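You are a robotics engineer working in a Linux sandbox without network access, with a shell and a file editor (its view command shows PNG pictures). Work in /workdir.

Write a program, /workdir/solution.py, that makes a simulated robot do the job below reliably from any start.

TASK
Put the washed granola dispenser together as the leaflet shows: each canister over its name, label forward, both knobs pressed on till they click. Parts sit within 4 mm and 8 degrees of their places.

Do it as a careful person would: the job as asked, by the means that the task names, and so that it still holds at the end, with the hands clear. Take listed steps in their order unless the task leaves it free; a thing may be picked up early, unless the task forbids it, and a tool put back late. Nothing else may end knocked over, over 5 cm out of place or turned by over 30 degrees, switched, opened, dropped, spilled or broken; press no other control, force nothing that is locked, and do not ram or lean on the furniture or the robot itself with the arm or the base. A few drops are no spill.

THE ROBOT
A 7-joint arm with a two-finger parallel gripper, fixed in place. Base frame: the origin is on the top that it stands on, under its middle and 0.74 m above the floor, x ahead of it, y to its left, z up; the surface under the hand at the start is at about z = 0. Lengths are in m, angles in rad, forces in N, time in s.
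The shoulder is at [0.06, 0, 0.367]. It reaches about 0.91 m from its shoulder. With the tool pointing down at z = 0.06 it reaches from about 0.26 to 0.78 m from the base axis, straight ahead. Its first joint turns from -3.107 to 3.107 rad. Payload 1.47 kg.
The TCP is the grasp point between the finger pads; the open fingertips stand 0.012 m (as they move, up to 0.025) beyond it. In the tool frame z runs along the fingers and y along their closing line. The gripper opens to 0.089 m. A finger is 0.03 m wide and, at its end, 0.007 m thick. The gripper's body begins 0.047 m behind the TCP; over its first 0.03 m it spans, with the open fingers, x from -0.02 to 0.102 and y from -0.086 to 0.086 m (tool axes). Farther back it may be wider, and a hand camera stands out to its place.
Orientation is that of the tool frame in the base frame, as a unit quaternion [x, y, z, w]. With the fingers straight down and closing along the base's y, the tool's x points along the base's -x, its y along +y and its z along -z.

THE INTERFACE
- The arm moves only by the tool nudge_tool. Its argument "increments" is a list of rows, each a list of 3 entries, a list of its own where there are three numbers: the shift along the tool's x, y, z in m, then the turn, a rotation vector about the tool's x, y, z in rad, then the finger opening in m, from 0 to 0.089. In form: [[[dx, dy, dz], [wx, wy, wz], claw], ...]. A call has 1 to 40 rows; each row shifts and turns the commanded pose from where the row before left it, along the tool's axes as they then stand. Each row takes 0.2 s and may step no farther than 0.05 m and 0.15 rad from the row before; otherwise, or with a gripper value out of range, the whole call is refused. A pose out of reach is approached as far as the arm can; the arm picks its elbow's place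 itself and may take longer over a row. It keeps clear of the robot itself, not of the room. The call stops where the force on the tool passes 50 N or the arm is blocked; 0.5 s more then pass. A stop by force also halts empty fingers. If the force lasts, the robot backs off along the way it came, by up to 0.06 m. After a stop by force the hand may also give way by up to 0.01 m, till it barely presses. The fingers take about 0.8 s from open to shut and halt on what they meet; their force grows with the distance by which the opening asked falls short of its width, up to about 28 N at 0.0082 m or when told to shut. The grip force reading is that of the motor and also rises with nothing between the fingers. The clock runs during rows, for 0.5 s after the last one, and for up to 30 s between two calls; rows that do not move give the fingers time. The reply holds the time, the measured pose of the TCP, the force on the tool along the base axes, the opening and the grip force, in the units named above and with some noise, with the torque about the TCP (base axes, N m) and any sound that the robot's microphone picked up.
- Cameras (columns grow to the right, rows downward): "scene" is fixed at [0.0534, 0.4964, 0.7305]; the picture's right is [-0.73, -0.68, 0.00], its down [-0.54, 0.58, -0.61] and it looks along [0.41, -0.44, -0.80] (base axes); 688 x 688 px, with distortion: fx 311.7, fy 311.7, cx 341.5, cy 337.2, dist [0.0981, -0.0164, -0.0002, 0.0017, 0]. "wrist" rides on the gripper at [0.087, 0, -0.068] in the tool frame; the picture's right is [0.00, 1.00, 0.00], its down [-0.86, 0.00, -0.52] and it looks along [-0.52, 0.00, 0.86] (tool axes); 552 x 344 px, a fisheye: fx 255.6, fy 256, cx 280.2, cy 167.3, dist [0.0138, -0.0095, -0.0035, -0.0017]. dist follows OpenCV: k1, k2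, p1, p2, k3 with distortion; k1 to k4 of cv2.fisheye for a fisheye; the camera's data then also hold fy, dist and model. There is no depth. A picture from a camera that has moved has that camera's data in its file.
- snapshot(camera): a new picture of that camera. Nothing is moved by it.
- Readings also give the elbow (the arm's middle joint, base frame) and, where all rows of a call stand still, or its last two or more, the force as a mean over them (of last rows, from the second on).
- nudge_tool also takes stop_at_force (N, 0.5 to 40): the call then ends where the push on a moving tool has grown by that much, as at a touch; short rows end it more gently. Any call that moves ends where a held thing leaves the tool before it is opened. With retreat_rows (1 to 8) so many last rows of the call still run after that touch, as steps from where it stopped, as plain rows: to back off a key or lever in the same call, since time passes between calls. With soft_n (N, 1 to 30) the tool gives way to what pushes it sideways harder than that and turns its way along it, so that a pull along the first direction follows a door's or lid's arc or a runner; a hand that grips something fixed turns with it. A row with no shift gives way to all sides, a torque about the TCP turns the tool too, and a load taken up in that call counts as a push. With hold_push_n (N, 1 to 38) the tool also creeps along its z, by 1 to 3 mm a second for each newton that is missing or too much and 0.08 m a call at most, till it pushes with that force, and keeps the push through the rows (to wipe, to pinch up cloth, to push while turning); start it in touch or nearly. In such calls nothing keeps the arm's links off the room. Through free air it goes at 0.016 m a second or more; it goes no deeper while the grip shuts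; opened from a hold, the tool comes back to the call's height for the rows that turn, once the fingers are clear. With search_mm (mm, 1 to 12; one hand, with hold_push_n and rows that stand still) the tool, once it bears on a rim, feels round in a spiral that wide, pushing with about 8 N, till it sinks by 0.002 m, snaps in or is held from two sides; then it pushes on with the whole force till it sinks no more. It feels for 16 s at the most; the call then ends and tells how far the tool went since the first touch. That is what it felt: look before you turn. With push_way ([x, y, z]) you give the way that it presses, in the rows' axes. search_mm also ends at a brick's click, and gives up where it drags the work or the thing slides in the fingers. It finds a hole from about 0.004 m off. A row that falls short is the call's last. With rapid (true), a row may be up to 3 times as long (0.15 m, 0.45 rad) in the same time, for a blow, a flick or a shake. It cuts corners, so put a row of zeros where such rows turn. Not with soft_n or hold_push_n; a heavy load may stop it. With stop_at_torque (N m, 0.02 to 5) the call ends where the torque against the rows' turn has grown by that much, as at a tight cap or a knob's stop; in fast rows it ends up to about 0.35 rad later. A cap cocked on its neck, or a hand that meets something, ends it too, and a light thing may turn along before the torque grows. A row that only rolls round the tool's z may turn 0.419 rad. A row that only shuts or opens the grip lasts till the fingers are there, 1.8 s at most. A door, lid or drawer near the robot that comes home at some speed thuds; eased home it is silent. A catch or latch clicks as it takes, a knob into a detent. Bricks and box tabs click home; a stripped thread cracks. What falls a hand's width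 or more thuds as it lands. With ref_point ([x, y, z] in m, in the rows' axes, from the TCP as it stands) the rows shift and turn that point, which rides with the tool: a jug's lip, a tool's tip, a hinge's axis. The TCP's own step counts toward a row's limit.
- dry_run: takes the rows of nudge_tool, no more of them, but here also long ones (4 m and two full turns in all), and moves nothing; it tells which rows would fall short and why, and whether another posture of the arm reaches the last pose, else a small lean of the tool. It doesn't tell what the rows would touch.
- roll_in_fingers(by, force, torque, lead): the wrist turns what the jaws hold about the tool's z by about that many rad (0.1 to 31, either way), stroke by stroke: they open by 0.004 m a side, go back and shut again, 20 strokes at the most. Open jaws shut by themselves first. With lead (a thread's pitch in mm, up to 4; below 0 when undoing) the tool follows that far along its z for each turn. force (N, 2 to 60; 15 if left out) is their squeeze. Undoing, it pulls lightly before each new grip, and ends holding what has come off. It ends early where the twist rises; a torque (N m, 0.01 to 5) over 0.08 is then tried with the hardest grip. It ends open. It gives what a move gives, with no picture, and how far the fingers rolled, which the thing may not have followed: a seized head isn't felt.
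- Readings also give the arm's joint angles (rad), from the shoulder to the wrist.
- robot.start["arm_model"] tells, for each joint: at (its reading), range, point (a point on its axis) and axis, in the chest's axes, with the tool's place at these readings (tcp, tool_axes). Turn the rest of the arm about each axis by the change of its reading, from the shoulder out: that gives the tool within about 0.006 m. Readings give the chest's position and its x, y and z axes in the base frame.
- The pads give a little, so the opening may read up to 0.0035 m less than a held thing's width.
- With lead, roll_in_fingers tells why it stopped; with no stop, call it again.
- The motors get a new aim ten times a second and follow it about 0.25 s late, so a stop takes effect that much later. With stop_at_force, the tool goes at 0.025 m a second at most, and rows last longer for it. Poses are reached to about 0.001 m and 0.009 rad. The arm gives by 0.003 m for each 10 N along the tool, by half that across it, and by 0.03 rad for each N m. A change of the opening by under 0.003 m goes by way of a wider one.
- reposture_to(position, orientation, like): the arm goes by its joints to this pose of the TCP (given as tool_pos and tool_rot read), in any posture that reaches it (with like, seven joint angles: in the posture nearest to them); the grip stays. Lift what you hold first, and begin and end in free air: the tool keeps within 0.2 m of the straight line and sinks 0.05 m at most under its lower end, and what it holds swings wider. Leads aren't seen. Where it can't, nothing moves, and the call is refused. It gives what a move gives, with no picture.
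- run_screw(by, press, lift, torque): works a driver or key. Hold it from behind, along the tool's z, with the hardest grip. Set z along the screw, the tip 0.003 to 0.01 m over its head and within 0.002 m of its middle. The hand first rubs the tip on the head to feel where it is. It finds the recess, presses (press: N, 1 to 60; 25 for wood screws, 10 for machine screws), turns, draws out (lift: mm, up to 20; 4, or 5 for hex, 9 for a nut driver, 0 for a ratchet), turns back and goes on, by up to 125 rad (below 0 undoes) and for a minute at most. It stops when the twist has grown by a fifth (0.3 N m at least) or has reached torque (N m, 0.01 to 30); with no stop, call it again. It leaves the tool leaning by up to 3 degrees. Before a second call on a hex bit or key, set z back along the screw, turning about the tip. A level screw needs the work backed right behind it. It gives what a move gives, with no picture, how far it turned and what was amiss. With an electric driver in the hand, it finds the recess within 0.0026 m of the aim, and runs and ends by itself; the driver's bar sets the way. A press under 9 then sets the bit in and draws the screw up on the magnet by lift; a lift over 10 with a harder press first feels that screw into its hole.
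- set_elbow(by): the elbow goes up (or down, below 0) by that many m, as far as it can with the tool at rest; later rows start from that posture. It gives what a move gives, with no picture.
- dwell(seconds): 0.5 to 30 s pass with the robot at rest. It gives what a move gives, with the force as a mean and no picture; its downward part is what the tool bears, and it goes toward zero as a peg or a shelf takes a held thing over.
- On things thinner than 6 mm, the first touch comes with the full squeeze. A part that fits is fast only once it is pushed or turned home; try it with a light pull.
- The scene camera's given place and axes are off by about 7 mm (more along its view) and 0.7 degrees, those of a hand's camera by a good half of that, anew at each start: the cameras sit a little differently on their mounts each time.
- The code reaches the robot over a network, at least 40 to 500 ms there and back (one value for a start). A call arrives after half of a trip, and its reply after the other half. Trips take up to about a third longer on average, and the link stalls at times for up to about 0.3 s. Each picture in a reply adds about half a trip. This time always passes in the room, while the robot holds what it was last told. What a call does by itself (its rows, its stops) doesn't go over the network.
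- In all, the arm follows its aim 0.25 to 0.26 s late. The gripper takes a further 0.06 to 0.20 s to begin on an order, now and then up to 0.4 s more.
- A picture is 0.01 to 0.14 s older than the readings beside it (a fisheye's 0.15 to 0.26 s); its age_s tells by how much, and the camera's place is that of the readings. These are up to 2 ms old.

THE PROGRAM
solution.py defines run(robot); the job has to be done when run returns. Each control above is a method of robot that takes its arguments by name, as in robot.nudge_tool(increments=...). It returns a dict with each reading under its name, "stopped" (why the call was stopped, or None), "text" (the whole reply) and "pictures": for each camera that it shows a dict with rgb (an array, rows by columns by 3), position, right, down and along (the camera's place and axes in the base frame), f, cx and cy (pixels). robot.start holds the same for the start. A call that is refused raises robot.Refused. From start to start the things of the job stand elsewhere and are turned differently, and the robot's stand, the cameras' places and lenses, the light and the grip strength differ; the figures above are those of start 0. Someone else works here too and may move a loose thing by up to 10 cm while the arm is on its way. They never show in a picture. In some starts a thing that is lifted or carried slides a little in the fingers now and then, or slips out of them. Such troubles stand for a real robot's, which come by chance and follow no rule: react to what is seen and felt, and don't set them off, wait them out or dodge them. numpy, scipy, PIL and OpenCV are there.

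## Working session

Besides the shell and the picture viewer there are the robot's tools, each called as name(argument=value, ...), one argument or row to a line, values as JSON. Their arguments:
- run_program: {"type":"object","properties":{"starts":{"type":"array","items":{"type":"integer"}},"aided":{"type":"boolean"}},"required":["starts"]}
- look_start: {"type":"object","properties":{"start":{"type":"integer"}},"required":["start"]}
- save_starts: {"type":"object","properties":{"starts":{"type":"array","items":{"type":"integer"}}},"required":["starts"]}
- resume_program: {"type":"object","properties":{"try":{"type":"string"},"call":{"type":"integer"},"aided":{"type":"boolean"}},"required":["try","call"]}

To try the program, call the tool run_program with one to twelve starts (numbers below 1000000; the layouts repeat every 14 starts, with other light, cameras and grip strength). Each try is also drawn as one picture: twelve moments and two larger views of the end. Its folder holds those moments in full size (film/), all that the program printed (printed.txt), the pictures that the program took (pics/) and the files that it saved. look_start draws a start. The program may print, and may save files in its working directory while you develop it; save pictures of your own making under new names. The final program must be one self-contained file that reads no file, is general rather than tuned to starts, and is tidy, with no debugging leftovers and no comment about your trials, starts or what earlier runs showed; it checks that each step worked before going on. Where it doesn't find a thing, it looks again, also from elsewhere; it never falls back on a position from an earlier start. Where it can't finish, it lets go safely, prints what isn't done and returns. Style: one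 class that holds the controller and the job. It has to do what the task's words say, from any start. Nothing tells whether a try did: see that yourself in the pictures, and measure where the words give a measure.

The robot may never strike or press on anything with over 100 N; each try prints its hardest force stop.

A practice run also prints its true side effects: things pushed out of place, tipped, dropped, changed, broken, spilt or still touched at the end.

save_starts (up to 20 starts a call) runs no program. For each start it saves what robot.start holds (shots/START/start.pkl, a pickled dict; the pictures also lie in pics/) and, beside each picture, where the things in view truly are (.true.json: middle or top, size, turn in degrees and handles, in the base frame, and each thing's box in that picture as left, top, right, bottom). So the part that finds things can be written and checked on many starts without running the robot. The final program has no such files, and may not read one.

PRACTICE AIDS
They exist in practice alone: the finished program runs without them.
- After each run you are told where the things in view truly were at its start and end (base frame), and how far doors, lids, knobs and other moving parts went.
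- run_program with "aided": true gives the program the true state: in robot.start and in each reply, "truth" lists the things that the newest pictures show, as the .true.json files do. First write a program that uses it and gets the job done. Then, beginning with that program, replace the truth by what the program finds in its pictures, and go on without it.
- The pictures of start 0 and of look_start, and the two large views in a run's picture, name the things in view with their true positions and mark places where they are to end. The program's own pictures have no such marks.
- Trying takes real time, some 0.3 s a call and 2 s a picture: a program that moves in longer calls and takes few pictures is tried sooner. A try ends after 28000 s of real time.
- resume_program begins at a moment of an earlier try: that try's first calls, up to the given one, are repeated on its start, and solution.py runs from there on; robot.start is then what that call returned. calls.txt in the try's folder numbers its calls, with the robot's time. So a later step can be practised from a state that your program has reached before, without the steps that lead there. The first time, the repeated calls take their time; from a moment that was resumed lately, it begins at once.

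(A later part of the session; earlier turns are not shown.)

```bash
cd /workdir && sed -n 440,615p src/c_job.py
```

```text
        self.table = max(guesses, key=likeness)
        cells = table_grid(self.table.pose, TABLE_HALF_X, TABLE_HALF_Y, 0.008)
        leaflets = find(views, "leaflet", cells, 0.008, [self.stand], yaws=yaws, tries=3)
        self.things = [self.stand] + [leaflet for leaflet in leaflets[:1] if likeness(leaflet) > 0.6]

    def sweep_table(self, again, seen):
        """Pictures that cover the table; with `again` from closer by and aslant, away from those `seen`."""
        places = ([(x, y) for x in (-0.45, -0.15, 0.15, 0.45) for y in (-0.2, 0.15)] if again
                  else [(0, -0.19), (-0.3, -0.17), (-0.3, 0.07), (0, 0.09), (0.3, 0.07), (0.3, -0.17)])
        views = []
        jitter = self.random.uniform(-0.04, 0.04, (len(places), 2)) * (again or bool(self.lost_at))
        for point in self.lost_at + [transform(self.table.pose, (x, y, 0)) for x, y in places + jitter]:
            radius = np.linalg.norm(point)
            point = point * np.clip(radius, 0.2 if again else 0.33, 0.8 if again else 0.75) / radius
            views += self.look_at(point, 0.36, (0.6, 0.3, 0.9), seen + views) if again else self.look_at(point, 0.45)
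        return views

    def free_cells(self, kind, cells, others):
        """Those of some points on the table or the stand's foot over which a part has room."""
        radius = np.ptp(HULL_CORNERS[kind], axis=0).min() / 2
        room = np.minimum(self.table_margin(cells) + radius - 0.008, distance_to_boxes(cells + Z * 0.03, np.eye(4), PEDESTAL))
        for other in others:
            gap = distance_to_boxes(cells + Z * radius, other.pose, HULLS[other.kind])
            room = np.minimum(room, gap + 0.025 * (other.kind == "leaflet"))
        return cells[(room > radius - 0.008) & (np.linalg.norm(cells, axis=1) < 0.95)]

    def gather(self, views, fallen):
        """Adds the missing parts that the pictures show; with `fallen` they may lie in any way."""
        def credit(thing):
            doubts = sum(np.linalg.norm(thing.pose[:3, 3] - place) < 0.015 for place in self.mirages)
            return likeness(thing) * 0.8 ** doubts

        cells = table_grid(self.table.pose, TABLE_HALF_X, TABLE_HALF_Y, 0.006)
        if fallen:
            cells = np.vstack([cells, table_grid(self.stand.pose, 0.135, 0.063, 0.006) + Z * 0.0125])
        found = []
        for kind in self.missing():
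            free = self.free_cells(kind, cells, self.things)
            guesses = find(views, kind, free, 0.006, self.things, RESTS[kind] if fallen else None, tries=6 if fallen else 4)
            if fallen and max(map(credit, guesses), default=0) < 0.85:
                guesses = guesses[:2] + [guess for place in self.lost_at for rest in RESTS[kind] for guess in find(
                    views, kind, free[np.linalg.norm(free - place, axis=1) < 0.13], 0.006, self.things, [rest], tries=3)[:1]]
                guesses = [fit_leaning(views, guess, self.things) for guess in guesses]
            found += guesses
        for thing in sorted(found, key=credit, reverse=True):
            if (credit(thing) > 0.6 and thing.kind in self.missing()
                    and all(room_between(thing, other) > -0.008 for other in self.things if other.kind != "leaflet")):
                self.add(thing, views)

    def survey(self):
        """Finds the table, the stand with its names, and the parts."""
        views = self.find_stand()
        self.find_furniture(views)
        swept = self.sweep_table(False, [])
        views += swept
        self.mount_error = calibrate(views, self.stand, [])
        self.find_furniture(views)
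        self.unexplored_height = HULLS["canister"][..., 2].max()
        middle, close = transform(self.stand.pose, (0, 0, 0.11)), []
        for distance, slant in ((0.3, 0.75), (0.24, 0.5), (0.24, 0.5), (0.24, 0.5), (0.24, 0.5)):
            close += self.look_at(middle, distance, (slant, 0.3), close)
        self.mount_error = calibrate(views + close, self.stand, [])
        if likeness(self.stand) < 0.6:
            raise RuntimeError("the stand does not look as it should")
        self.red_side = max((-1, 1), key=lambda side: redness(
            views + close, transform(self.stand.pose, (upright(22, -36, 106, 123) + X * side * CUP_X / MM) * MM), self.things))
        self.gather(swept + close[:2], fallen=False)
        if self.missing():
            self.gather(swept + self.sweep_table(True, swept), fallen=False)
        self.unexplored_height = 0.0

    def search(self):
        """Looks over the table for parts that are missing, and checks that the others lie as they did."""
        views = []
        for again in (False, True):
            views += self.sweep_table(again, views)
            self.follow_stand(views)
            for thing in self.loose():
                others = without(self.things, thing)
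                refine(views, [thing], [on_table(thing.pose, 0.002, 0.03)], others)
                if thing.seen > 40 and likeness(thing) < 0.55:
                    self.things = others
            self.gather(views, fallen=True)
            if not self.missing():
                break
        self.lost_at = []

    def follow_stand(self, views):
        """Checks where the stand is; if it has been moved, all that is on it moves along."""
        others = without(self.things, self.stand, *self.fitted.values())
        stand = new_thing("stand", self.stand.pose)
        refine(views, [stand], [on_table(stand.pose, 0.001, 0.01)], [*others, *self.fitted.values()])
        if stand.seen > 300 and likeness(stand) < 0.6:
            yaws = (yaw_of(stand.pose) - 0.4, yaw_of(stand.pose) + 0.4)
            guesses = find(views, "stand", table_grid(stand.pose, 0.12, 0.12, 0.004), 0.004, others, yaws=yaws, tries=2)
            stand = max([stand] + [guess for guess in guesses if likeness(guess) > 0.7], key=likeness)
        change = stand.pose @ inverse(self.stand.pose)
        if gap_between(stand.pose, self.stand.pose)[0] > 0.0015 and likeness(stand) > 0.6:
            for thing in (self.stand, *self.fitted.values()):
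                thing.pose = change @ thing.pose

    def follow_part(self, thing):
        """Looks where a loose part lies now, and gives the change of its pose; None if it is not in sight."""
        view, others = self.look(), without(self.things, thing)
        steps = on_table(thing.pose, 0.001, 0.001 / size_of(thing.kind), lift=0.0007)
        here = fit_near([view], thing.kind, [thing.pose], steps, (3, 3, 1, 0, 0, 2),
                        on_table(thing.pose, 0.002, 0.05, lift=0.001), others)
        rest = shifted(thing.pose, -transform(thing.pose, middle_of(thing.kind)) * (1, 1, 0))
        cells = self.free_cells(thing.kind, table_grid(thing.pose, 0.12, 0.12, 0.004), others)
        best = find([view], thing.kind, cells, 0.004, others, [rest], tries=3)[:1]
        if not best or likeness(best[0]) < max(likeness(here) * colour_credit([view], here, others) + 0.12, 0.7):
            best = [here]
        if likeness(best[0]) < 0.55:
            self.mirages.append(thing.pose[:3, 3])
            self.forget(thing, thing.pose)
            return None
        before, thing.pose = thing.pose, nearest_twin(thing.kind, best[0].pose, thing.pose)
        thing.pose[2, 3] = before[2, 3]
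        return thing.pose @ inverse(before)

    def fit_in_hand(self, views, place, slid):
        """The best fit of the held part close to a pose or, if it has `slid` between the pads, farther from it."""
        kind, others, tool = self.held.kind, without(self.things, self.held), views[0].tool
        pivot, rolls = transform(place, middle_of(kind)), int(kind == "wheel")
        along, turn = place[:3, 1] if rolls else tool[:3, 0], 0.0015 / max(size_of(kind), 0.04)
        axes = np.column_stack([along, tool[:3, 1], np.cross(along, tool[:3, 1])])
        if slid:
            steps, counts = ((0.0015, 0, 0.0015), (0.07, turn, 0)), (11, 0, 11, rolls, int(0.25 / turn), 0)
            play = (0.002, 0.0005, 0.002), (0.008 + 0.05 * rolls, 0.03, 0.01)
        else:
            steps, counts = ([0.0007] * 3, (0.07, 0, 0.015)), (2, 1, 2, rolls, 0, 1)
            play = [0.0003] * 3, (0.004 + 0.05 * rolls, 0.005, 0.004)
        fit = fit_near(views, kind, rolls_of(kind, place), freedom(axes, *steps, pivot), counts,
                       freedom(axes, *play, pivot), others, tries=4 if slid else 1)
        fit.pose = fit.pose @ pose(turn=rolls * Y * turn_of(inverse(fit.pose) @ place)[1])
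        return fit

    def fits_in_hand(self, views):
        """Two fits of the held part: about where it was last measured, and where it may have slid or swung to."""
        tool = views[0].tool
        pads, place = tool @ pose(Z * 0.012), tool @ self.held.in_hand
        lever, down = transform(inverse(pads) @ place, middle_of(self.held.kind)) * (1, 0, 1), -tool[2, :3] * (1, 0, 1)
        sag = np.arctan2(np.cross(lever, down)[1], lever @ down) * (np.linalg.norm(lever) > 0.025)
        swung = [pads @ pose(turn=Y * angle) @ inverse(pads) @ place for angle in np.linspace(0, sag, round(abs(sag) / 0.4) + 1)]
        steady = self.fit_in_hand(views, place, slid=False)
        steady.pose = shifted(steady.pose, (place - steady.pose)[:3, 3] / 2)
        return steady, max((self.fit_in_hand(views, start, slid=True) for start in swung), key=likeness)

    def measure_grip(self, view, way):
        """Measures how the held part sits in the fingers; False if that can't be told.

        In doubt the hand moves along `way` for a second picture, with another background."""
        steady, slid = self.fits_in_hand([view])
        if likeness(steady) < max(likeness(slid) - 0.1, 0.78):
            self.feel_way(shifted(self.tool, 0.03 * way))
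            second = self.look()
            second.tool, second.camera = view.tool, view.camera
            steady, slid = self.fits_in_hand([view, second])
            self.feel_way(view.tool)
        best = slid if likeness(slid) > max(likeness(steady) + SLIDE_PROOF[steady.kind], 0.7) else steady
        if likeness(best) > 0.6:
            self.held.in_hand = inverse(view.tool) @ best.pose
        return likeness(best) > 0.6

    def has_slid(self):
        steady, slid = self.fits_in_hand([self.look()])
        return likeness(slid) > max(likeness(steady) + SLIDE_PROOF[steady.kind] + 0.05, 0.7)

    def fit_on_stand(self, thing, side, views):
        """The best fit of a part at its seat or, if that is clearly better, askew near it."""
        kind, others, rolls = thing.kind, without(self.things, thing), int(thing.kind == "wheel")
        seat = self.seat(kind, side)
        pivot, turn = transform(seat, middle_of(kind)), 0.0025 / size_of(kind)
        best = fit_near(views, kind, rolls_of(kind, thing.pose), freedom(seat, [0.001] * 3, (0, 0.07, 0.02), pivot),
                        (2, 2, 0, 0, rolls, 1), freedom(seat, (0.001, 0.001, 0.0005), (0.005, 0.005 + 0.05 * rolls, 0.02), pivot),
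                        others)
```

```bash
cd /workdir && cat src/a_geometry.py
```

```text
"""Assembles the granola dispenser: spouts, housings, wheels, knobs, canisters, lids."""
import re
from collections import Counter
from functools import cache
from itertools import product
from types import SimpleNamespace

import cv2
import numpy as np
from scipy.ndimage import gaussian_filter1d
from scipy.optimize import least_squares
from scipy.sparse.csgraph import dijkstra
from scipy.spatial import ConvexHull
from scipy.spatial.transform import Rotation

MM = 0.001
X, Y, Z = np.eye(3)


# ---------------------------------------------------------------- poses (4 x 4 matrices)

def pose(position=(0, 0, 0), turn=(0, 0, 0)):
    """A pose from a position and a rotation vector."""
    matrix = np.eye(4)
    matrix[:3, :3] = Rotation.from_rotvec(np.array(turn, float)).as_matrix()
    matrix[:3, 3] = position
    return matrix


def pose_from_axes(position, x, y, z):
    matrix = np.eye(4)
    matrix[:3] = np.column_stack([x, y, z, position])
    return matrix


def shifted(matrix, shift):
    """The pose (or poses) moved along the base axes."""
    moved = np.array(matrix)
    moved[..., :3, 3] += shift
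    return moved


def inverse(matrix):
    return np.linalg.inv(matrix)


def transform(matrix, points):
    return np.asarray(points) @ matrix[:3, :3].T + matrix[:3, 3]


def transform_each(matrices, points):
    """The same points at each of many poses."""
    return points @ matrices[:, :3, :3].transpose(0, 2, 1) + matrices[:, None, :3, 3]


def turn_of(matrix):
    return Rotation.from_matrix(matrix[..., :3, :3]).as_rotvec()


def yaw_of(matrix):
    return np.arctan2(matrix[1, 0], matrix[0, 0])


def gap_between(first, second):
    """Distance and angle between two poses."""
    change = inverse(first) @ second
    return np.linalg.norm(change[:3, 3]), np.linalg.norm(turn_of(change))


def unit(vectors):
    vectors = np.asarray(vectors, float)
    return vectors / (np.linalg.norm(vectors, axis=-1, keepdims=True) + 1e-12)


def wrapped(angles):
    return (angles + np.pi) % (2 * np.pi) - np.pi


def generators_of(twists):
    """Twists (shift, turn) as 4 x 4 matrices."""
    generators = np.zeros(np.shape(twists)[:-1] + (4, 4))
    generators[..., :3, 3] = twists[..., :3]
    generators[..., :3, :3] = np.cross(np.eye(3), twists[..., None, 3:])
    return generators


def spins(count):
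    return [pose(turn=Z * 2 * np.pi * k / count) for k in range(count)]


def boxes(*limits):
    """Boxes given as (x0, x1, y0, y1, z0, z1) in mm, as low and high corners in m."""
    spans = np.sort(np.array(limits, float).reshape(-1, 3, 2), axis=2)
    return spans.transpose(0, 2, 1) * MM


def box_points(solids, spacing):
    """Points on the faces of boxes."""
    points = []
    for low, high in solids:
        ticks = [np.linspace(a, b, int(np.ceil((b - a) / spacing)) + 1) for a, b in zip(low, high)]
        grid = np.array(list(product(*ticks)))
        points.append(grid[(np.isclose(grid, low) | np.isclose(grid, high)).any(axis=1)])
    return np.concatenate(points)


def distance_to_boxes(points, place, solids):
    """Signed distance from points to the nearest of some boxes that stand at a pose."""
    x, y, z = np.moveaxis((points - place[:3, 3]) @ place[:3, :3], -1, 0)
    nearest = np.full(points.shape[:-1], np.inf)
    for low, high in solids:
        out = [np.abs(along - (a + b) / 2) - (b - a) / 2 for along, a, b in zip((x, y, z), low, high)]
        inside = np.minimum(np.maximum(np.maximum(out[0], out[1]), out[2]), 0)
        nearest = np.minimum(nearest, np.sqrt(sum(np.maximum(side, 0) ** 2 for side in out)) + inside)
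    return nearest


# ---------------------------------------------------------------- the robot's shape

FULL_OPENING = 0.089
PEDESTAL = boxes((-141, 141, -132, 216, 62, 101), (-115, 115, -75, 155, 0, 62), (-160, -60, 120, 220, 0, 1200))
BASE_COLUMN_RADIUS = 0.07


def fingertip_reach(opening):
    """How far the fingertips stand beyond the TCP."""
    return np.interp(opening, [0.02, 0.036, 0.058, 0.07, 0.089], [0.025, 0.0245, 0.0216, 0.0188, 0.0123])


def finger_boxes(opening):
    half, tip = opening / 2 / MM, fingertip_reach(opening) / MM
    return boxes(*[limits for s in (-1, 1) for limits in (
        (-15, 15, s * half, s * (half + 7), tip - 10, tip),
        (-15, 15, s * half, s * (half + 11.5), tip - 45, tip - 10))])


def palm_boxes(opening):
    """The gripper behind its fingers: linkages, body, the box on its back and the camera."""
    half, tip = opening / 2 / MM, fingertip_reach(opening) / MM
    knuckle = np.interp(half, [0, 12, 29, 45], [52, 63, 75, 86])
    return boxes(*[limits for s in (-1, 1) for limits in (
        (-14, 14, s * max(half - 8, 0), s * (half + 24), tip - 62, tip - 45),
        (-9, 9, s * 20, s * knuckle, -85, tip - 60))],
        (-25, 25, -51, 51, -90, -46), (-35, 35, -48, 48, -150, -90), (-58, -30, -18, 18, -120, -78),
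        (72, 106, -15, 15, -100, -62), (35, 75, -8, 8, -128, -90))


@cache
def hand_points(opening):
    """Points that cover the palm, and points that cover the fingers."""
    return box_points(palm_boxes(opening), 0.025), box_points(finger_boxes(opening), 0.015)


# ---------------------------------------------------------------- the parts
# A part's origin is the middle of its foot as it lies on the table, its front is -y.
# A wheel's origin is the middle of its vanes, and its long shaft end points to the front.

CUP_X, CUP_Y, CUP_RIM = 0.072, -0.0018, 0.135
TABLE_HALF_X, TABLE_HALF_Y = 0.65, 0.348
STEPS = ("spout", "housing", "wheel", "knob", "canister", "lid")

HULLS = {
    "pedestal": PEDESTAL,
    "stand": boxes((-145, 145, -74, 74, 0, 14), (-106, -38, -36, 32, 86, 135), (38, 106, -36, 32, 86, 135),
                   (-88, -56, 29, 45, 120, 160), (56, 88, 29, 45, 120, 160),
                   (-100, 100, 32, 53, 104, 123), (-18, 18, 35, 67, 0, 123)),
    "leaflet": boxes((-210, 210, 0, 193, 0, 70), (-210, 210, 35, 180, 70, 140),
                     (-210, 210, 72, 168, 140, 205), (-210, 210, 107, 156, 205, 268)),
    "spout": boxes((-29, 29, -29, 29, 20, 38), (-21, 21, -21, 21, 0, 20)),
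    "housing": boxes((-29, 29, -29, 29, 0, 50)),
    "wheel": boxes((-22, 22, -24, 24, -19.5, 19.5), (-4, 4, -50, 30, -4, 4)),
    "knob": boxes((-17, 17, -17, 17, 0, 21)),
    "canister": boxes((-52, 52, -52, 52, 30, 135), (-36, 36, -36, 36, 0, 30)),
    "lid": boxes((-52, 52, -52, 52, 0, 12), (-12, 12, -12, 12, 12, 31)),
}
SYMMETRY = {"table": 2, "stand": 1, "leaflet": 1,
            "spout": 4, "housing": 2, "wheel": 1, "knob": 24, "canister": 1, "lid": 4}

HULL_POINTS = {kind: box_points(hull, 0.015) for kind, hull in HULLS.items() if kind != "pedestal"}
HULL_CORNERS = {kind: box_points(hull, 2) for kind, hull in HULLS.items()}
OPEN_ROOM = 0.03

# Where each part ends, from the middle of its cup, and the part whose place it follows.
SEATS = {
    "spout": pose((0, 0, 0.0867)),
    "housing": pose((0, 0, 0.125)),
    "wheel": pose((0, 0.0005, 0.15)),
    "knob": pose((0, -0.035, 0.15), X * np.pi / 2),
    "canister": pose((0, 0, 0.164)),
    "lid": pose((0, 0, 0.292)),
}
SUPPORTS = {"wheel": "housing", "knob": "housing", "canister": "housing", "lid": "canister"}
# How far from its seat a part is measured in the fingers, and from where it feels its way in.
HOVER = {"spout": 0.055, "housing": 0.06, "wheel": 0.075, "knob": 0.055, "canister": 0.06, "lid": 0.05}
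ENTRY = {"spout": 0.006, "housing": 0.016, "wheel": 0.05, "knob": 0.021, "canister": 0.016, "lid": 0.013}
# How far short of its seat a part is already guided by it.
LAST_BIT = {"spout": 0.002, "housing": 0.004, "wheel": 0.006, "canister": 0.004, "lid": 0.003}
# The table in front of the stand, which the hand sweeps when it brings a knob.
KNOB_ROOM = boxes((-170, 170, -330, 0, -10, 10))
# How much wider than a part the fingers are when they come to it, and when they leave it on the stand.
SLACK, RELEASE = 0.024, 0.013
# How far to the side a part is tried, in turn, when it meets the rim of its seat.
PROBES = (0.0, 0.0012, -0.0012)


def nearest_twin(kind, place, like):
    """Of the poses that a part's symmetry makes the same, the one most like another pose."""
    return min((place @ spin for spin in spins(SYMMETRY[kind])), key=lambda twin: gap_between(twin, like)[1])


def misfit(kind, place, seat):
    """Distance and angle between a part and its seat; wheels and knobs may stand at any turn."""
    distance, angle = gap_between(nearest_twin(kind, place, seat), seat)
    axis = {"wheel": 1, "knob": 2}.get(kind)
    return distance, angle if axis is None else np.arccos(np.clip(place[:3, axis] @ seat[:3, axis], -1, 1))


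def is_seated(thing, seat):
    distance, angle = misfit(thing.kind, thing.pose, seat)
    return distance < 0.0036 and angle < 0.1


def room_between(first, second):
    """The gap between two things; below 0 if they overlap."""
    return min(distance_to_boxes(transform(a.pose, HULL_POINTS[a.kind]), b.pose, HULLS[b.kind]).min()
               for a, b in ((first, second), (second, first)))


def without(things, *gone):
    return [thing for thing in things if not any(thing is other for other in gone)]


# ---------------------------------------------------------------- grasps

APPROACHES = np.radians(np.arange(-176, 180, 8))
PAD_SHIFTS, PAD_DEPTHS = np.arange(-30, 31, 2) * MM, np.arange(-12, 41) * MM
CAMERA_IN_TOOL = np.array([0.087, 0, -0.068])


def patch(*rectangles):
    """Points that fill rectangles (x0, x1, z0, z1) in mm, in the plane y = 0."""
    return box_points(boxes(*[(x0, x1, 0, 0, z0, z1) for x0, x1, z0, z1 in rectangles]), 0.002)


def inside_pad(distance, enough):
    """The worth of a point at a distance from the pad's edge: the farther in, the safer the hold."""
    return np.interp(distance, [0, 0.001, enough], [0, 0.35, 1])


def grip_site(kind, heading, centre, width, faces, barred=(), floors=(), cost=0.0, roll=0.0):
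    """A place where the fingers can pinch a part, with the worth of each approach, shift and depth.

    Its frame lies at `centre` in the part's, turned by `heading`; the fingers close along its y on
    `faces` and keep out of `barred`. On the stand they stay over `floors` (normal, height). A part
    that is gripped with a `roll` about the frame's x is fitted with that roll undone. In mm and degrees."""
    level = pose(np.array(centre) * MM, Z * np.radians(heading))
    frame = level @ pose(turn=X * np.radians(roll))
    unroll = level @ inverse(frame)
    face, bars = (patch(*spans) - Z * centre[2] * MM if spans else np.zeros((0, 3)) for spans in (faces, barred))
    outline = transform(inverse(frame), box_points(HULLS[kind], 0.006))
    weight = np.exp(-0.5 * (np.linalg.norm(face, axis=1) / 0.016) ** 2)
    z = np.column_stack([np.sin(APPROACHES), 0 * APPROACHES, -np.cos(APPROACHES)])
    x, worth = np.cross(Y, z), []
    for across, along in zip(x, z):
        aside, behind = zip(*[(np.abs(points @ across - PAD_SHIFTS[:, None]), PAD_DEPTHS[:, None] - points @ along)
                              for points in (face, bars, outline)])
        cover = inside_pad(0.015 - aside[0], 0.01) * weight @ inside_pad(behind[0], 0.018).T
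        blocked = (1.0 * (aside[1] < 0.0165) @ (behind[1] > -0.0015).T
                   + 1.0 * (aside[2] < 0.018) @ (behind[2] > 0.036).T + (behind[2] > 0.058).any(axis=1))
        worth.append(cover * (blocked == 0))
    worth = np.array(worth) * (1 - 5 * np.abs(PAD_SHIFTS)[:, None] - 4 * np.maximum(PAD_DEPTHS - 0.018, 0))
    return SimpleNamespace(frame=frame, width=width * MM, x=x, z=z, worth=worth / worth.max(), cost=cost,
                           unroll=unroll, on_rim=len(barred) > 1,
                           floors=[np.array([*normal, -height * MM]) @ unroll for normal, height in floors])


def between(inner, outer, low, high):
    """Two rectangles, one on each side of the middle."""
    return [(-outer, -inner, low, high), (inner, outer, low, high)]


GRIP_SITES = {
    "spout": [grip_site("spout", 0, (0, 0, 33), 58, [(-26, 26, 28.5, 38.4)], floors=[(Z, 23)]),
              grip_site("spout", 0, (0, 26.6, 33), 4.5, [(-24, 24, 28.5, 38.4)],
                        between(23, 31, 20, 38.4) + [(-31, 31, 20, 25)], [(Z, 23)], cost=2.5)],
    "housing": [grip_site("housing", 90, (0, 0, 33), 58, [(-29, 29, 0, 50)], floors=[(Z, 17)]),
                grip_site("housing", 0, (0, 0, 33), 58, between(8, 29, 0, 50), floors=[(Z, 37)], cost=0.5),
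                grip_site("housing", 90, (27.5, 0, 40), 3, [(-26, 26, 0, 50)], between(25, 31, 0, 50), [(Z, 17)], cost=1),
                grip_site("housing", 0, (0, 27.5, 40), 3, between(7, 26, 0, 50), between(25, 31, 0, 50), [(Z, 37)], cost=1.5)],
    "wheel": [grip_site("wheel", 90, (0, -33, 0), 8, [(-16, 7, 0, 0)], [(8, 58, -22, 22)], [(-Y, 32), (Z, -18)],
                        cost=abs(roll) / 40, roll=roll) for roll in (0, -18, 18, -34, 34, -50, 50)]
    + [grip_site("wheel", 90, (0, 0, 0), 44, [(-22, 22, 0, 0)], floors=[(Z, 30)], cost=0.5)],
    "knob": [grip_site("knob", 0, (0, 0, 10), 35, [(0, 0, 2, 18)], floors=[(Z, 2)])],
    "canister": [grip_site("canister", 90 * k, (x, y, 118), 3, [(-42, 42, 70, 135)], between(44, 54, 60, 135))
                 for k, (x, y) in enumerate(((0, 51), (51, 0), (0, -51), (-51, 0)))]
    + [grip_site("canister", 90 * k, (0, 0, 6), 64, [(-31, 31, 0, 12)], [(-52, 52, 19, 70)], [(Z, 50)]) for k in (0, 1)],
    "lid": [grip_site("lid", heading, (0, 0, 21), 23.5, [(0, 0, 12, 29)], [(-75, 75, 0, 12.5)])
            for heading in (0, 22.5, 45, 67.5)],
}


def level_under(place, height=0.0):
    """The plane just over a level surface, in the frame of a part at a pose."""
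    return place[2] - (0, 0, 0, height + 0.002)


def grasps_at(site, floors):
    """The best grasp (the tool's pose in the part's frame, cost) for each approach that stays over some planes."""
    worth = site.worth
    for floor in floors:
        normal, offset = (floor @ site.frame)[:3], (floor @ site.frame)[3]
        across, along = (site.x @ normal)[:, None, None], (site.z @ normal)[:, None, None]
        lowest = (offset + across * PAD_SHIFTS[:, None] + along * PAD_DEPTHS - 0.015 * np.abs(across)
                  - 0.045 * np.maximum(along, 0) - abs(normal[1]) * (site.width + SLACK + 0.014) / 2)
        worth = np.where((lowest > -1e-4) & (along < 0.45), worth, 0)
    found = []
    for x, z, values in zip(site.x, site.z, worth):
        shift, depth = np.unravel_index(values.argmax(), values.shape)
        tcp = x * PAD_SHIFTS[shift] + z * (PAD_DEPTHS[depth] - fingertip_reach(site.width))
        for flip in (1, -1) if values.max() > 0.04 else ():
            found.append((site.frame @ pose_from_axes(tcp, flip * x, flip * Y, z),
                          site.cost + 3 * (1 - values.max()) ** 2))
    return found


def way_out(tools, rise, way, length):
    """For each tool pose, a path that rises a little, goes along a way and, if that is long, up."""
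    paths = np.repeat(tools[:, None], 5, axis=1)
    paths[:, 1:, :3, 3] += 0.006 * rise[..., None, :] + length * way[..., None, :] * np.array([[0], [0.5], [1], [1]])
    paths[:, 4, 2, 3] += 2 * max(length - 0.04, 0)
    return paths


def fitting_cost(kind, grasp):
    """How ill a grasp suits the fitting: the hand should stand upright and the camera see the part."""
    lean = np.arccos(np.clip(-grasp[2, 2], -1, 1))
    overhead = unit(transform(grasp, CAMERA_IN_TOOL) - Z * HULLS[kind][..., 2].max() / 2)[2]
    if kind == "knob":
        return 2 * (1 - overhead)
    if kind == "wheel":
        return 2 * (lean - 0.15) ** 2 + (8 if grasp[1, 0] < 0 else 0)
    return 1.5 * lean ** 2 + 4 * max(0.5 - overhead, 0)


# ---------------------------------------------------------------- the arm's kinematics

def arm_from(start):
    model = start["arm_model"]
    chest = pose_from_axes(start["chest position"], *start["chest axes"])
    points, axes = transform(chest, model["point"]), unit(np.array(model["axis"]) @ chest[:3, :3].T)
    return SimpleNamespace(
        at=np.array(model["at"]), limits=np.array(model["range"]), points=points, axes=axes,
        screws=generators_of(np.hstack([np.cross(points, axes), axes])),
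        tool=chest @ pose_from_axes(model["tcp"], *model["tool_axes"]))


def forward(arm, joints):
    """Tool poses, joint points and joint axes for rows of joint angles."""
    angles = (np.atleast_2d(joints) - arm.at)[..., None, None]
    chain = np.eye(4) + np.sin(angles) * arm.screws + (1 - np.cos(angles)) * (arm.screws @ arm.screws)
    for k in range(1, 7):
        chain[:, k] = chain[:, k - 1] @ chain[:, k]
    points, axes = ((chain[..., :3, :3] @ vectors[..., None])[..., 0] for vectors in (arm.points, arm.axes))
    return chain[:, 6] @ arm.tool, points + chain[..., :3, 3], axes


def solve_joints(arm, targets, seeds=None, rounds=30):
    """Joint angles for tool poses, with the elbow on top, and whether each pose is reached."""
    if seeds is None:
        wrist = targets[:, :3, 3] - 0.25 * targets[:, :3, 2] - arm.points[0]
        seeds = np.tile([0, 0.2, 0, 1.7, 0, 1.2, 0], (len(targets), 1))
        seeds[:, 0] = np.arctan2(wrist[:, 1], wrist[:, 0])
        rest = inverse(forward(arm, seeds)[0]) @ targets
        seeds[:, 6] = np.arctan2(rest[:, 1, 0] - rest[:, 0, 1], rest[:, 0, 0] + rest[:, 1, 1])
    joints = np.array(seeds, float)
    for _ in range(rounds):
        tools, points, axes = forward(arm, joints)
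        turn = targets[:, :3, :3] @ tools[:, :3, :3].transpose(0, 2, 1)
        axis = turn[:, [2, 0, 1], [1, 2, 0]] - turn[:, [1, 2, 0], [2, 0, 1]]
        angle = np.arctan2(np.linalg.norm(axis, axis=1), turn.trace(axis1=1, axis2=2) - 1)
        error = np.hstack([targets[:, :3, 3] - tools[:, :3, 3], 0.3 * angle[:, None] * unit(axis)])
        if np.abs(error).max() < 1e-4:
            break
        jacobian = np.concatenate([np.cross(axes, tools[:, None, :3, 3] - points), 0.3 * axes], axis=2)
        jacobian[:, 2] = 0
        normal = jacobian.transpose(0, 2, 1) @ jacobian + 1e-4 * np.eye(6)
        step = (jacobian @ np.linalg.solve(normal, error[..., None]))[..., 0]
        joints += step * np.minimum(1, 0.3 / (np.abs(step).max(axis=1, keepdims=True) + 1e-9))
        joints[:, 3] = np.maximum(joints[:, 3], 0.45)
    joints[:, 6] = wrapped(joints[:, 6])
    return joints, (np.linalg.norm(error, axis=1) < 0.001) & (joint_room(arm, joints).min(axis=1) > 0.07)


def joint_room(arm, joints):
    return np.minimum(joints - arm.limits[:, 0], arm.limits[:, 1] - joints)


def posture_cost(arm, joints):
    """High near joint limits, with the arm stretched or with the wrist straight."""
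    room = joint_room(arm, joints)
    return (4 * (np.maximum(0.5 - room, 0) ** 2).sum(axis=1) + 4 * np.maximum(0.9 - joints[:, 3], 0) ** 2
            + 3 * np.maximum(0.5 - np.abs(joints[:, 5]), 0) ** 2 + 0.1 * joints[:, 4] ** 2)


def arm_spheres(arm, joints):
    """Centres and radii of spheres that cover the arm from the elbow to the flange."""
    tools, points, axes = forward(arm, joints)
    elbow, wrist = points[:, 3], points[:, 5]
    hinge, forearm, bend = axes[:, 3], axes[:, 4], axes[:, 5]
    spheres = [(elbow + side * hinge, 0.062) for side in (-0.09, -0.02, 0.04)]
    spheres += [(wrist - back * forearm + side * hinge, radius)
                for back, side, radius in ((0.3, -0.075, 0.065), (0.25, -0.045, 0.06), (0.2, -0.015, 0.055))]
    spheres += [(wrist - back * forearm + side * bend, radius) for back, side, radius in (
        (0.15, 0, 0.05), (0.1, -0.008, 0.048), (0.05, -0.018, 0.048), (0, -0.022, 0.048), (0, 0.032, 0.05))]
    spheres += [(tools[:, :3, 3] - back * tools[:, :3, 2], 0.047) for back in (0.265, 0.22, 0.17)]
    centres, radii = zip(*spheres)
    return np.stack(centres, 1), np.array(radii)
```

```bash
cd /workdir && cat src/b_vision.py | sed -n 1,300p
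```

```text
# ---------------------------------------------------------------- how the things look

def ring(half_x, half_y, z, corner=0.0, centre=(0, 0), steps=4):
    """Corners of a level rectangle in mm, rounded by the radius `corner`."""
    points = []
    for k, (sx, sy) in enumerate(((1, 1), (-1, 1), (-1, -1), (1, -1))):
        for angle in (k + np.linspace(0, 1, steps + 1 if corner else 1)) * np.pi / 2:
            points.append([centre[0] + sx * (half_x - corner) + corner * np.cos(angle),
                           centre[1] + sy * (half_y - corner) + corner * np.sin(angle), z])
    return np.array(points)


def square(half, z, corner=0.0):
    return ring(half, half, z, corner)


def disc(radius, z):
    return ring(radius, radius, z, radius, steps=6)


def block(*limits):
    return np.array(list(product(*np.reshape(limits, (3, 2)))), float)


def turned(points, axis, angle):
    return transform(pose(turn=axis * angle), points)


def walls(*levels, corner=0.0):
    """The four walls of a square tube with levels (inner half, outer half, height)."""
    points = np.vstack([outline for inner, outer, z in levels
                        for outline in (square(inner, z), square(outer, z, corner))])
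    wall = points[points[:, 0] > np.abs(points[:, 1]) - 1e-6]
    return [turned(wall, Z, k * np.pi / 2) for k in range(4)]


def upright(half_x, y, low, high):
    """Corners of a rectangle that faces the front."""
    return np.array([[-half_x, y, low], [half_x, y, low], [half_x, y, high], [-half_x, y, high]], float)


def planes_of(corners):
    return np.unique(ConvexHull(corners).equations.round(6), axis=0)


def stacked(solids):
    """The planes of convex solids as one array, and where each solid's planes begin."""
    return np.concatenate(solids), np.cumsum([0] + [len(planes) for planes in solids[:-1]])


def facing(model, eyes, chosen=slice(None)):
    """Which edge points can show as edges from eyes given in the thing's frame."""
    first, second = (eyes @ faces.T > (faces * model.points[chosen]).sum(axis=1)
                     for faces in model.faces[:, chosen])
    return (first ^ second) | (((first & second) | model.clear) & ~model.smooth[chosen])


def make_model(solids, marks=(), shade=(), colour=None, clear=False, spacing=3.0):
    """Edge points of a thing made of convex solids (given by their corners, in mm).

    `marks` are printed outlines with the way they face, `shade` are solids that only hide,
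    and `colour` names a colour and points that show it. A clear thing hides nothing."""
    lines = [(a, b, way, way) for outline, way in marks for a, b in zip(outline, np.roll(outline, 1, axis=0))]
    for corners in solids:
        hull = ConvexHull(corners)
        for k, neighbours in enumerate(hull.neighbors):
            for other in neighbours[neighbours > k]:
                if hull.equations[k, :3] @ hull.equations[other, :3] < 0.999:
                    a, b = hull.points[np.intersect1d(hull.simplices[k], hull.simplices[other])]
                    lines.append((a, b, hull.equations[k, :3], hull.equations[other, :3]))
    samples = [(a + (b - a) * (k + 0.5) / count, unit(b - a), first, second) for a, b, first, second in lines
               for count in [round(np.linalg.norm(b - a) / spacing + 0.05)] for k in range(count)]
    points, tangents, first, second = np.array(samples, float).transpose(1, 0, 2)
    bend = (first * second).sum(axis=1)
    printed, smooth = bend > 0.9995, (bend > 0.9) & (bend <= 0.9995)
    planes, starts = stacked([planes_of(corners) for corners in (*solids, *shade)])
    out = unit(first + second)
    angles = np.linspace(0, 2 * np.pi, 16, endpoint=False)[:, None, None] + 0.1
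    around = points + 0.3 * (np.cos(angles) * out + np.sin(angles) * np.cross(out, tangents))
    buried = (np.maximum.reduceat(around @ planes[:, :3].T + planes[:, 3], starts, axis=2) < 0).any(axis=2)
    share = buried.mean(axis=0)
    keep = printed | np.where(smooth, ~buried[0], (np.abs(share - 0.5) > 0.04) & (share < 0.9))
    model = SimpleNamespace(
        points=points[keep] * MM, tangents=tangents[keep], faces=np.stack([first, second])[:, keep],
        smooth=smooth[keep], clear=clear, corners=np.concatenate(solids) * MM,
        solids=[planes_of(corners * MM) for corners in (shade if clear else (*solids, *shade))], colour=colour)
    random = np.random.default_rng(0)
    shows = facing(model, unit(random.normal(size=(100, 3)) + Z)).mean(axis=0)
    model.order = np.argsort(random.random(len(shows)) / (shows + 0.02))
    return model


def prism(*outlines):
    return np.vstack(outlines)


def stand_model():
    solids = [prism(ring(144.3, 72.9, 0.6, 8), ring(144.3, 72.9, 10.9, 8))]
    marks, shade = [], [block(-17, 17, 35, 66, 0, 122), block(-98, 98, 32, 52, 106, 122)]
    for x in (-CUP_X / MM, CUP_X / MM):
        cup = [*walls((31.2, 33.3, 101.3), (31.2, 33.3, 134.8)), *walls((26, 31.2, 101.3), (26, 31.2, 113.8)),
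               block(-16, 16, 31.2, 33.3, 134.8, 158.6)]
        solids += [corners + (x, CUP_Y / MM, 0) for corners in cup]
        shade.append(block(x - 45, x + 45, -53.5, 38.4, 10, 13))
        marks += [(ring(45.1, 46.2, 13.3, centre=(x, -7.6)), Z), (upright(30, -35.6, 101.8, 127.4) + X * x, -Y)]
        marks += [(ring(36, 2, 13.3, centre=(x, 12 * k - 43.6)), Z) for k in range(7)]
    return make_model(solids, marks, shade, spacing=5)


def housing_model():
    inner, outer, top = 26.15, 28.9, 50.1
    solids = [block(side * inner, side * outer, -outer, outer, 0, top) for side in (-1, 1)]
    for wall in ((inner, outer), (-inner, -outer)):
        solids.append(block(-inner, inner, *wall, 0, 21))
        for side in (-1, 1):
            solids.append(block(side * 4.6, side * inner, *wall, 21, 37.6))
            solids.append(prism(block(side * 4.6, side * inner, *wall, 37.6, 37.6),
                                block(side * 8, side * inner, *wall, top, top)))
    return make_model(solids)


def wheel_model():
    vanes = [turned(block(4, 21.9, -23.9, 23.9, -0.8, 0.8), Y, k * np.pi / 3) for k in range(6)]
    shaft, hub = (turned(prism(disc(radius, front), disc(radius, back)), X, -np.pi / 2)
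                  for radius, front, back in ((3.5, -49.3, 29.5), (6, -23.9, 23.9)))
    return make_model([*vanes, shaft], shade=[hub], colour=("red", ring(8, 16, 0)))


MODELS = {
    "stand": stand_model(),
    "table": make_model([block(-650, 650, -348, 348, -20, 0)], spacing=12),
    "leaflet": make_model([np.array([[x, y, z] for x in (-210, 210) for y, z in ((0, 0), (142, 264), (142, 260))])],
                          spacing=12),
    "spout": make_model([*walls((24.4, 28.85, 28.5), (24.4, 28.85, 38.4), corner=3),
                         *walls((14.4, 16.3, 0), (24.4, 25.4, 28.5), corner=1)], colour=("dark", square(17, 30))),
    "housing": housing_model(),
    "wheel": wheel_model(),
    "knob": make_model([prism(disc(17.45, 1), *[disc(14.45 + 3 * np.cos(bend), 18.6 + 3 * np.sin(bend))
                                                  for bend in np.linspace(0, np.pi / 2, 5)])],
                       [(disc(11.2, 21.8), Z)], colour=("dark", disc(14, 10)), spacing=2.5),
    "canister": make_model([prism(square(51.75, 48.6, 7), square(51.75, 135.3, 7)),
                            prism(square(51.75, 48.6, 7), square(26, 12.4, 2)),
                            prism(square(31.85, 0), square(31.85, 12.6))],
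                           [(upright(40, -52.3, 70.2, 115.1), -Y), (square(49.6, 135.3, 5), Z)],
                           colour=("label", upright(28, -52, 78, 107)), clear=True, spacing=5),
    "lid": make_model([prism(square(52.85, 7.8, 8.5), square(52.85, 10.4, 8.5)),
                       prism(square(48.4, 0, 6.8), square(48.4, 7.8, 6.8)), prism(disc(11.9, 10.4), disc(11.9, 30.7))],
                      colour=("dark", square(32, 8))),
}


# In how many turns a thing looks nearly the same, and the score that it mostly gets when it is there.
LOOK_ALIKE = {"stand": 2, "housing": 4, "wheel": 2, "canister": 4}
USUAL_SCORE = {"table": 0.5, "stand": 0.75, "leaflet": 0.5,
               "spout": 0.55, "housing": 0.65, "wheel": 0.7, "knob": 0.68, "canister": 0.52, "lid": 0.72}
# How much better than its last place in the fingers another has to fit, to show that a part has slid.
SLIDE_PROOF = {"spout": 0.1, "housing": 0.1, "wheel": 0.03, "knob": 0.1, "canister": 0.1, "lid": 0.1}


def middle_of(kind):
    return np.zeros(3) if kind == "wheel" else Z * MODELS[kind].corners[:, 2].max() / 2


def resting(kind, *turns):
    """A pose in which a part lies on the table, its middle over the origin; turns are in degrees."""
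    place = np.eye(4)
    for axis, degrees in turns:
        place = pose(turn=axis * np.radians(degrees)) @ place
    low = transform(place, MODELS[kind].corners)[:, 2].min()
    return shifted(place, -transform(place, middle_of(kind)) * (1, 1, 0) - Z * low * (bool(turns) or kind == "wheel"))


# The ways in which each part can lie: the upright one first.
RESTS = {kind: [resting(kind)] + [resting(kind, *turns) for turns in others] for kind, others in {
    "table": [], "stand": [], "leaflet": [],
    "wheel": [[(X, -70.6)]],
    "spout": [[(Y, 66.2)], [(Y, 180)]],
    "housing": [[(X, 90)], [(Y, 90)], [(X, 180)]],
    "knob": [[(Y, 90)], [(Y, 180)]],
    "canister": [[(Z, 90 * k), (X, 90)] for k in range(4)] + [[(X, 180)]],
    "lid": [[(X, 154.4)], [(Z, 45), (X, 161.5)], [(X, 180)]]}.items()}


# ---------------------------------------------------------------- pictures

FIELD = 1.03
DIRECTIONS = 8


def camera_pose(picture):
    return pose_from_axes(picture["position"], unit(picture["right"]), unit(picture["down"]), unit(picture["along"]))


def contrast_weight(contrast):
    """From 0 for grain to 1 for a clear edge; `contrast` is the relative change for each pixel."""
    contrast = np.maximum(contrast - 0.008, 0)
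    return contrast / (contrast + 0.02)


def edge_maps(rgb):
    """For each direction, how much nearer than its surroundings each pixel is to an edge that runs square to it."""
    image = np.log(cv2.GaussianBlur(rgb, (0, 0), 0.8) + 20)
    dx, dy = (cv2.Sobel(image, cv2.CV_32F, *order, scale=1 / 8) for order in ((1, 0), (0, 1)))
    angles = np.arange(DIRECTIONS) * np.pi / DIRECTIONS
    slopes = [np.sqrt(((dx * float(np.cos(a)) + dy * float(np.sin(a))) ** 2).mean(axis=2)) for a in angles]
    maps = []
    for k, angle in enumerate(angles):
        line = np.zeros((3, 3), np.uint8)
        column, row = round(np.cos(angle)), round(np.sin(angle))
        line[1 + row, 1 + column] = line[1 - row, 1 - column] = 1
        crest = slopes[k] >= cv2.dilate(slopes[k], line)
        thin = crest * contrast_weight(slopes[k] - 1.3 * slopes[k - DIRECTIONS // 2])
        maps.append(np.max([share * cv2.dilate(thin, cv2.getStructuringElement(cv2.MORPH_ELLIPSE, (size, size)))
                            for size, share in ((1, 1), (3, 0.9), (5, 0.65), (7, 0.3))], axis=0))
    return np.array([127 * (near - cv2.blur(near, (25, 25))) for near in maps]).astype(np.int8)


def make_view(picture, tool, opening, mount_error):
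    rgb = picture["rgb"].astype(np.float32)
    hand = np.concatenate([finger_boxes(opening), palm_boxes(opening)[:4]]) + np.array([[-1.5], [1.5]]) * MM
    return SimpleNamespace(
        rgb=rgb, edges=edge_maps(rgb), given=camera_pose(picture), camera=camera_pose(picture) @ mount_error,
        focal=(float(picture["f"]), float(picture["fy"])), dist=[float(k) for k in picture["dist"]],
        centre=(float(picture["cx"]), float(picture["cy"])), tool=tool, hand=box_solids(hand))


def box_solids(solids):
    return [np.column_stack([np.vstack([np.eye(3), -np.eye(3)]), np.concatenate([-high, low])])
            for low, high in solids]


def pixels_of(view, x, y, z):
    """Columns and rows of points in the camera's frame, and whether they are in the picture."""
    radius = np.sqrt(x * x + y * y) + 1e-9
    angle = np.minimum(np.arctan2(radius, z), 1.3)
    squared, (k1, k2, k3, k4) = angle * angle, view.dist[:4]
    scale = angle * (1 + squared * (k1 + squared * (k2 + squared * (k3 + squared * k4)))) / radius
    column, row = x * scale * view.focal[0] + view.centre[0], y * scale * view.focal[1] + view.centre[1]
    height, width = view.rgb.shape[:2]
    return column, row, (angle < FIELD) & (column > 4) & (column < width - 5) & (row > 4) & (row < height - 5)


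def project(view, points):
    column, row, inside = pixels_of(view, *transform(inverse(view.camera), points).T)
    return np.stack([column, row], axis=-1), inside


def hidden(points, eye, place, solids):
    """Which points are hidden from the eye by convex solids that stand at a pose."""
    if not len(solids) or not len(points):
        return np.zeros(len(points), bool)
    planes, starts = stacked(solids)
    points, eye = transform(inverse(place), points), transform(inverse(place), eye)
    outside = points @ planes[:, :3].T + planes[:, 3] + 0.15 * MM
    rate = unit(eye - points) @ planes[:, :3].T + 1e-12
    reach = -outside / rate
    enter = np.maximum(np.maximum.reduceat(np.where(rate < 0, reach, -np.inf), starts, axis=1), 0)
    leave = np.minimum.reduceat(np.where(rate > 0, reach, np.inf), starts, axis=1)
    return ((leave > enter) & (enter < np.linalg.norm(eye - points, axis=1, keepdims=True))).any(axis=1)


def in_sight(view, points, others):
    """Which points the picture shows, past the hand, the robot's foot and other things."""
    seen = project(view, points)[1]
    screens = [(view.tool, view.hand), (np.eye(4), box_solids(PEDESTAL))]
    for place, solids in screens + [(thing.pose, MODELS[thing.kind].solids) for thing in others]:
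        seen[seen] = ~hidden(points[seen], view.camera[:3, 3], place, solids)
    return seen


def visible_edges(view, kind, place, others):
    """Indices of the edge points of a thing that a picture shows."""
    model, eye = MODELS[kind], view.camera[:3, 3]
    chosen = np.flatnonzero(facing(model, transform(inverse(place), eye)))
    points = transform(place, model.points[chosen])
    clear = (points[:, 2] > -0.002) & ~hidden(points, eye, place, model.solids)
    return chosen[clear][in_sight(view, points[clear], others)]


def edge_scores(view, kind, places, chosen):
    """For many poses: the summed evidence of the chosen edge points, and how many could show."""
    model = MODELS[kind]
    local = (inverse(view.camera).astype(np.float32)[:3] @ places).transpose(1, 0, 2)
    x, y, z = local @ np.vstack([model.points[chosen].T, np.ones(len(chosen))]).astype(np.float32)
    dx, dy, dz = local[..., :3] @ model.tangents[chosen].T.astype(np.float32)
    column, row, inside = pixels_of(view, x, y, z)
    distance = np.sqrt(x * x + y * y + z * z)
    receding = (dz + (x * dx + y * dy + z * dz) / distance) / (z + distance + 1e-6)
    direction = np.arctan2(dx - x * receding, y * receding - dy) * (DIRECTIONS / np.pi) + (DIRECTIONS + 0.5)
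    height, width = view.rgb.shape[:2]
    index = ((direction.astype(np.int32) % DIRECTIONS * height + (row + 0.5).astype(np.int32)) * width
             + (column + 0.5).astype(np.int32))
    shown = inside & facing(model, -(local[..., :3] * local[..., 3:]).sum(axis=0), chosen)
    return (view.edges.take(index, mode="clip") * shown).sum(axis=1) / 127, shown.sum(axis=1)


def nearest_edges(view, pixels, normals, reach):
    """How far along each normal the likeliest edge lies, in pixels, and its weight."""
```

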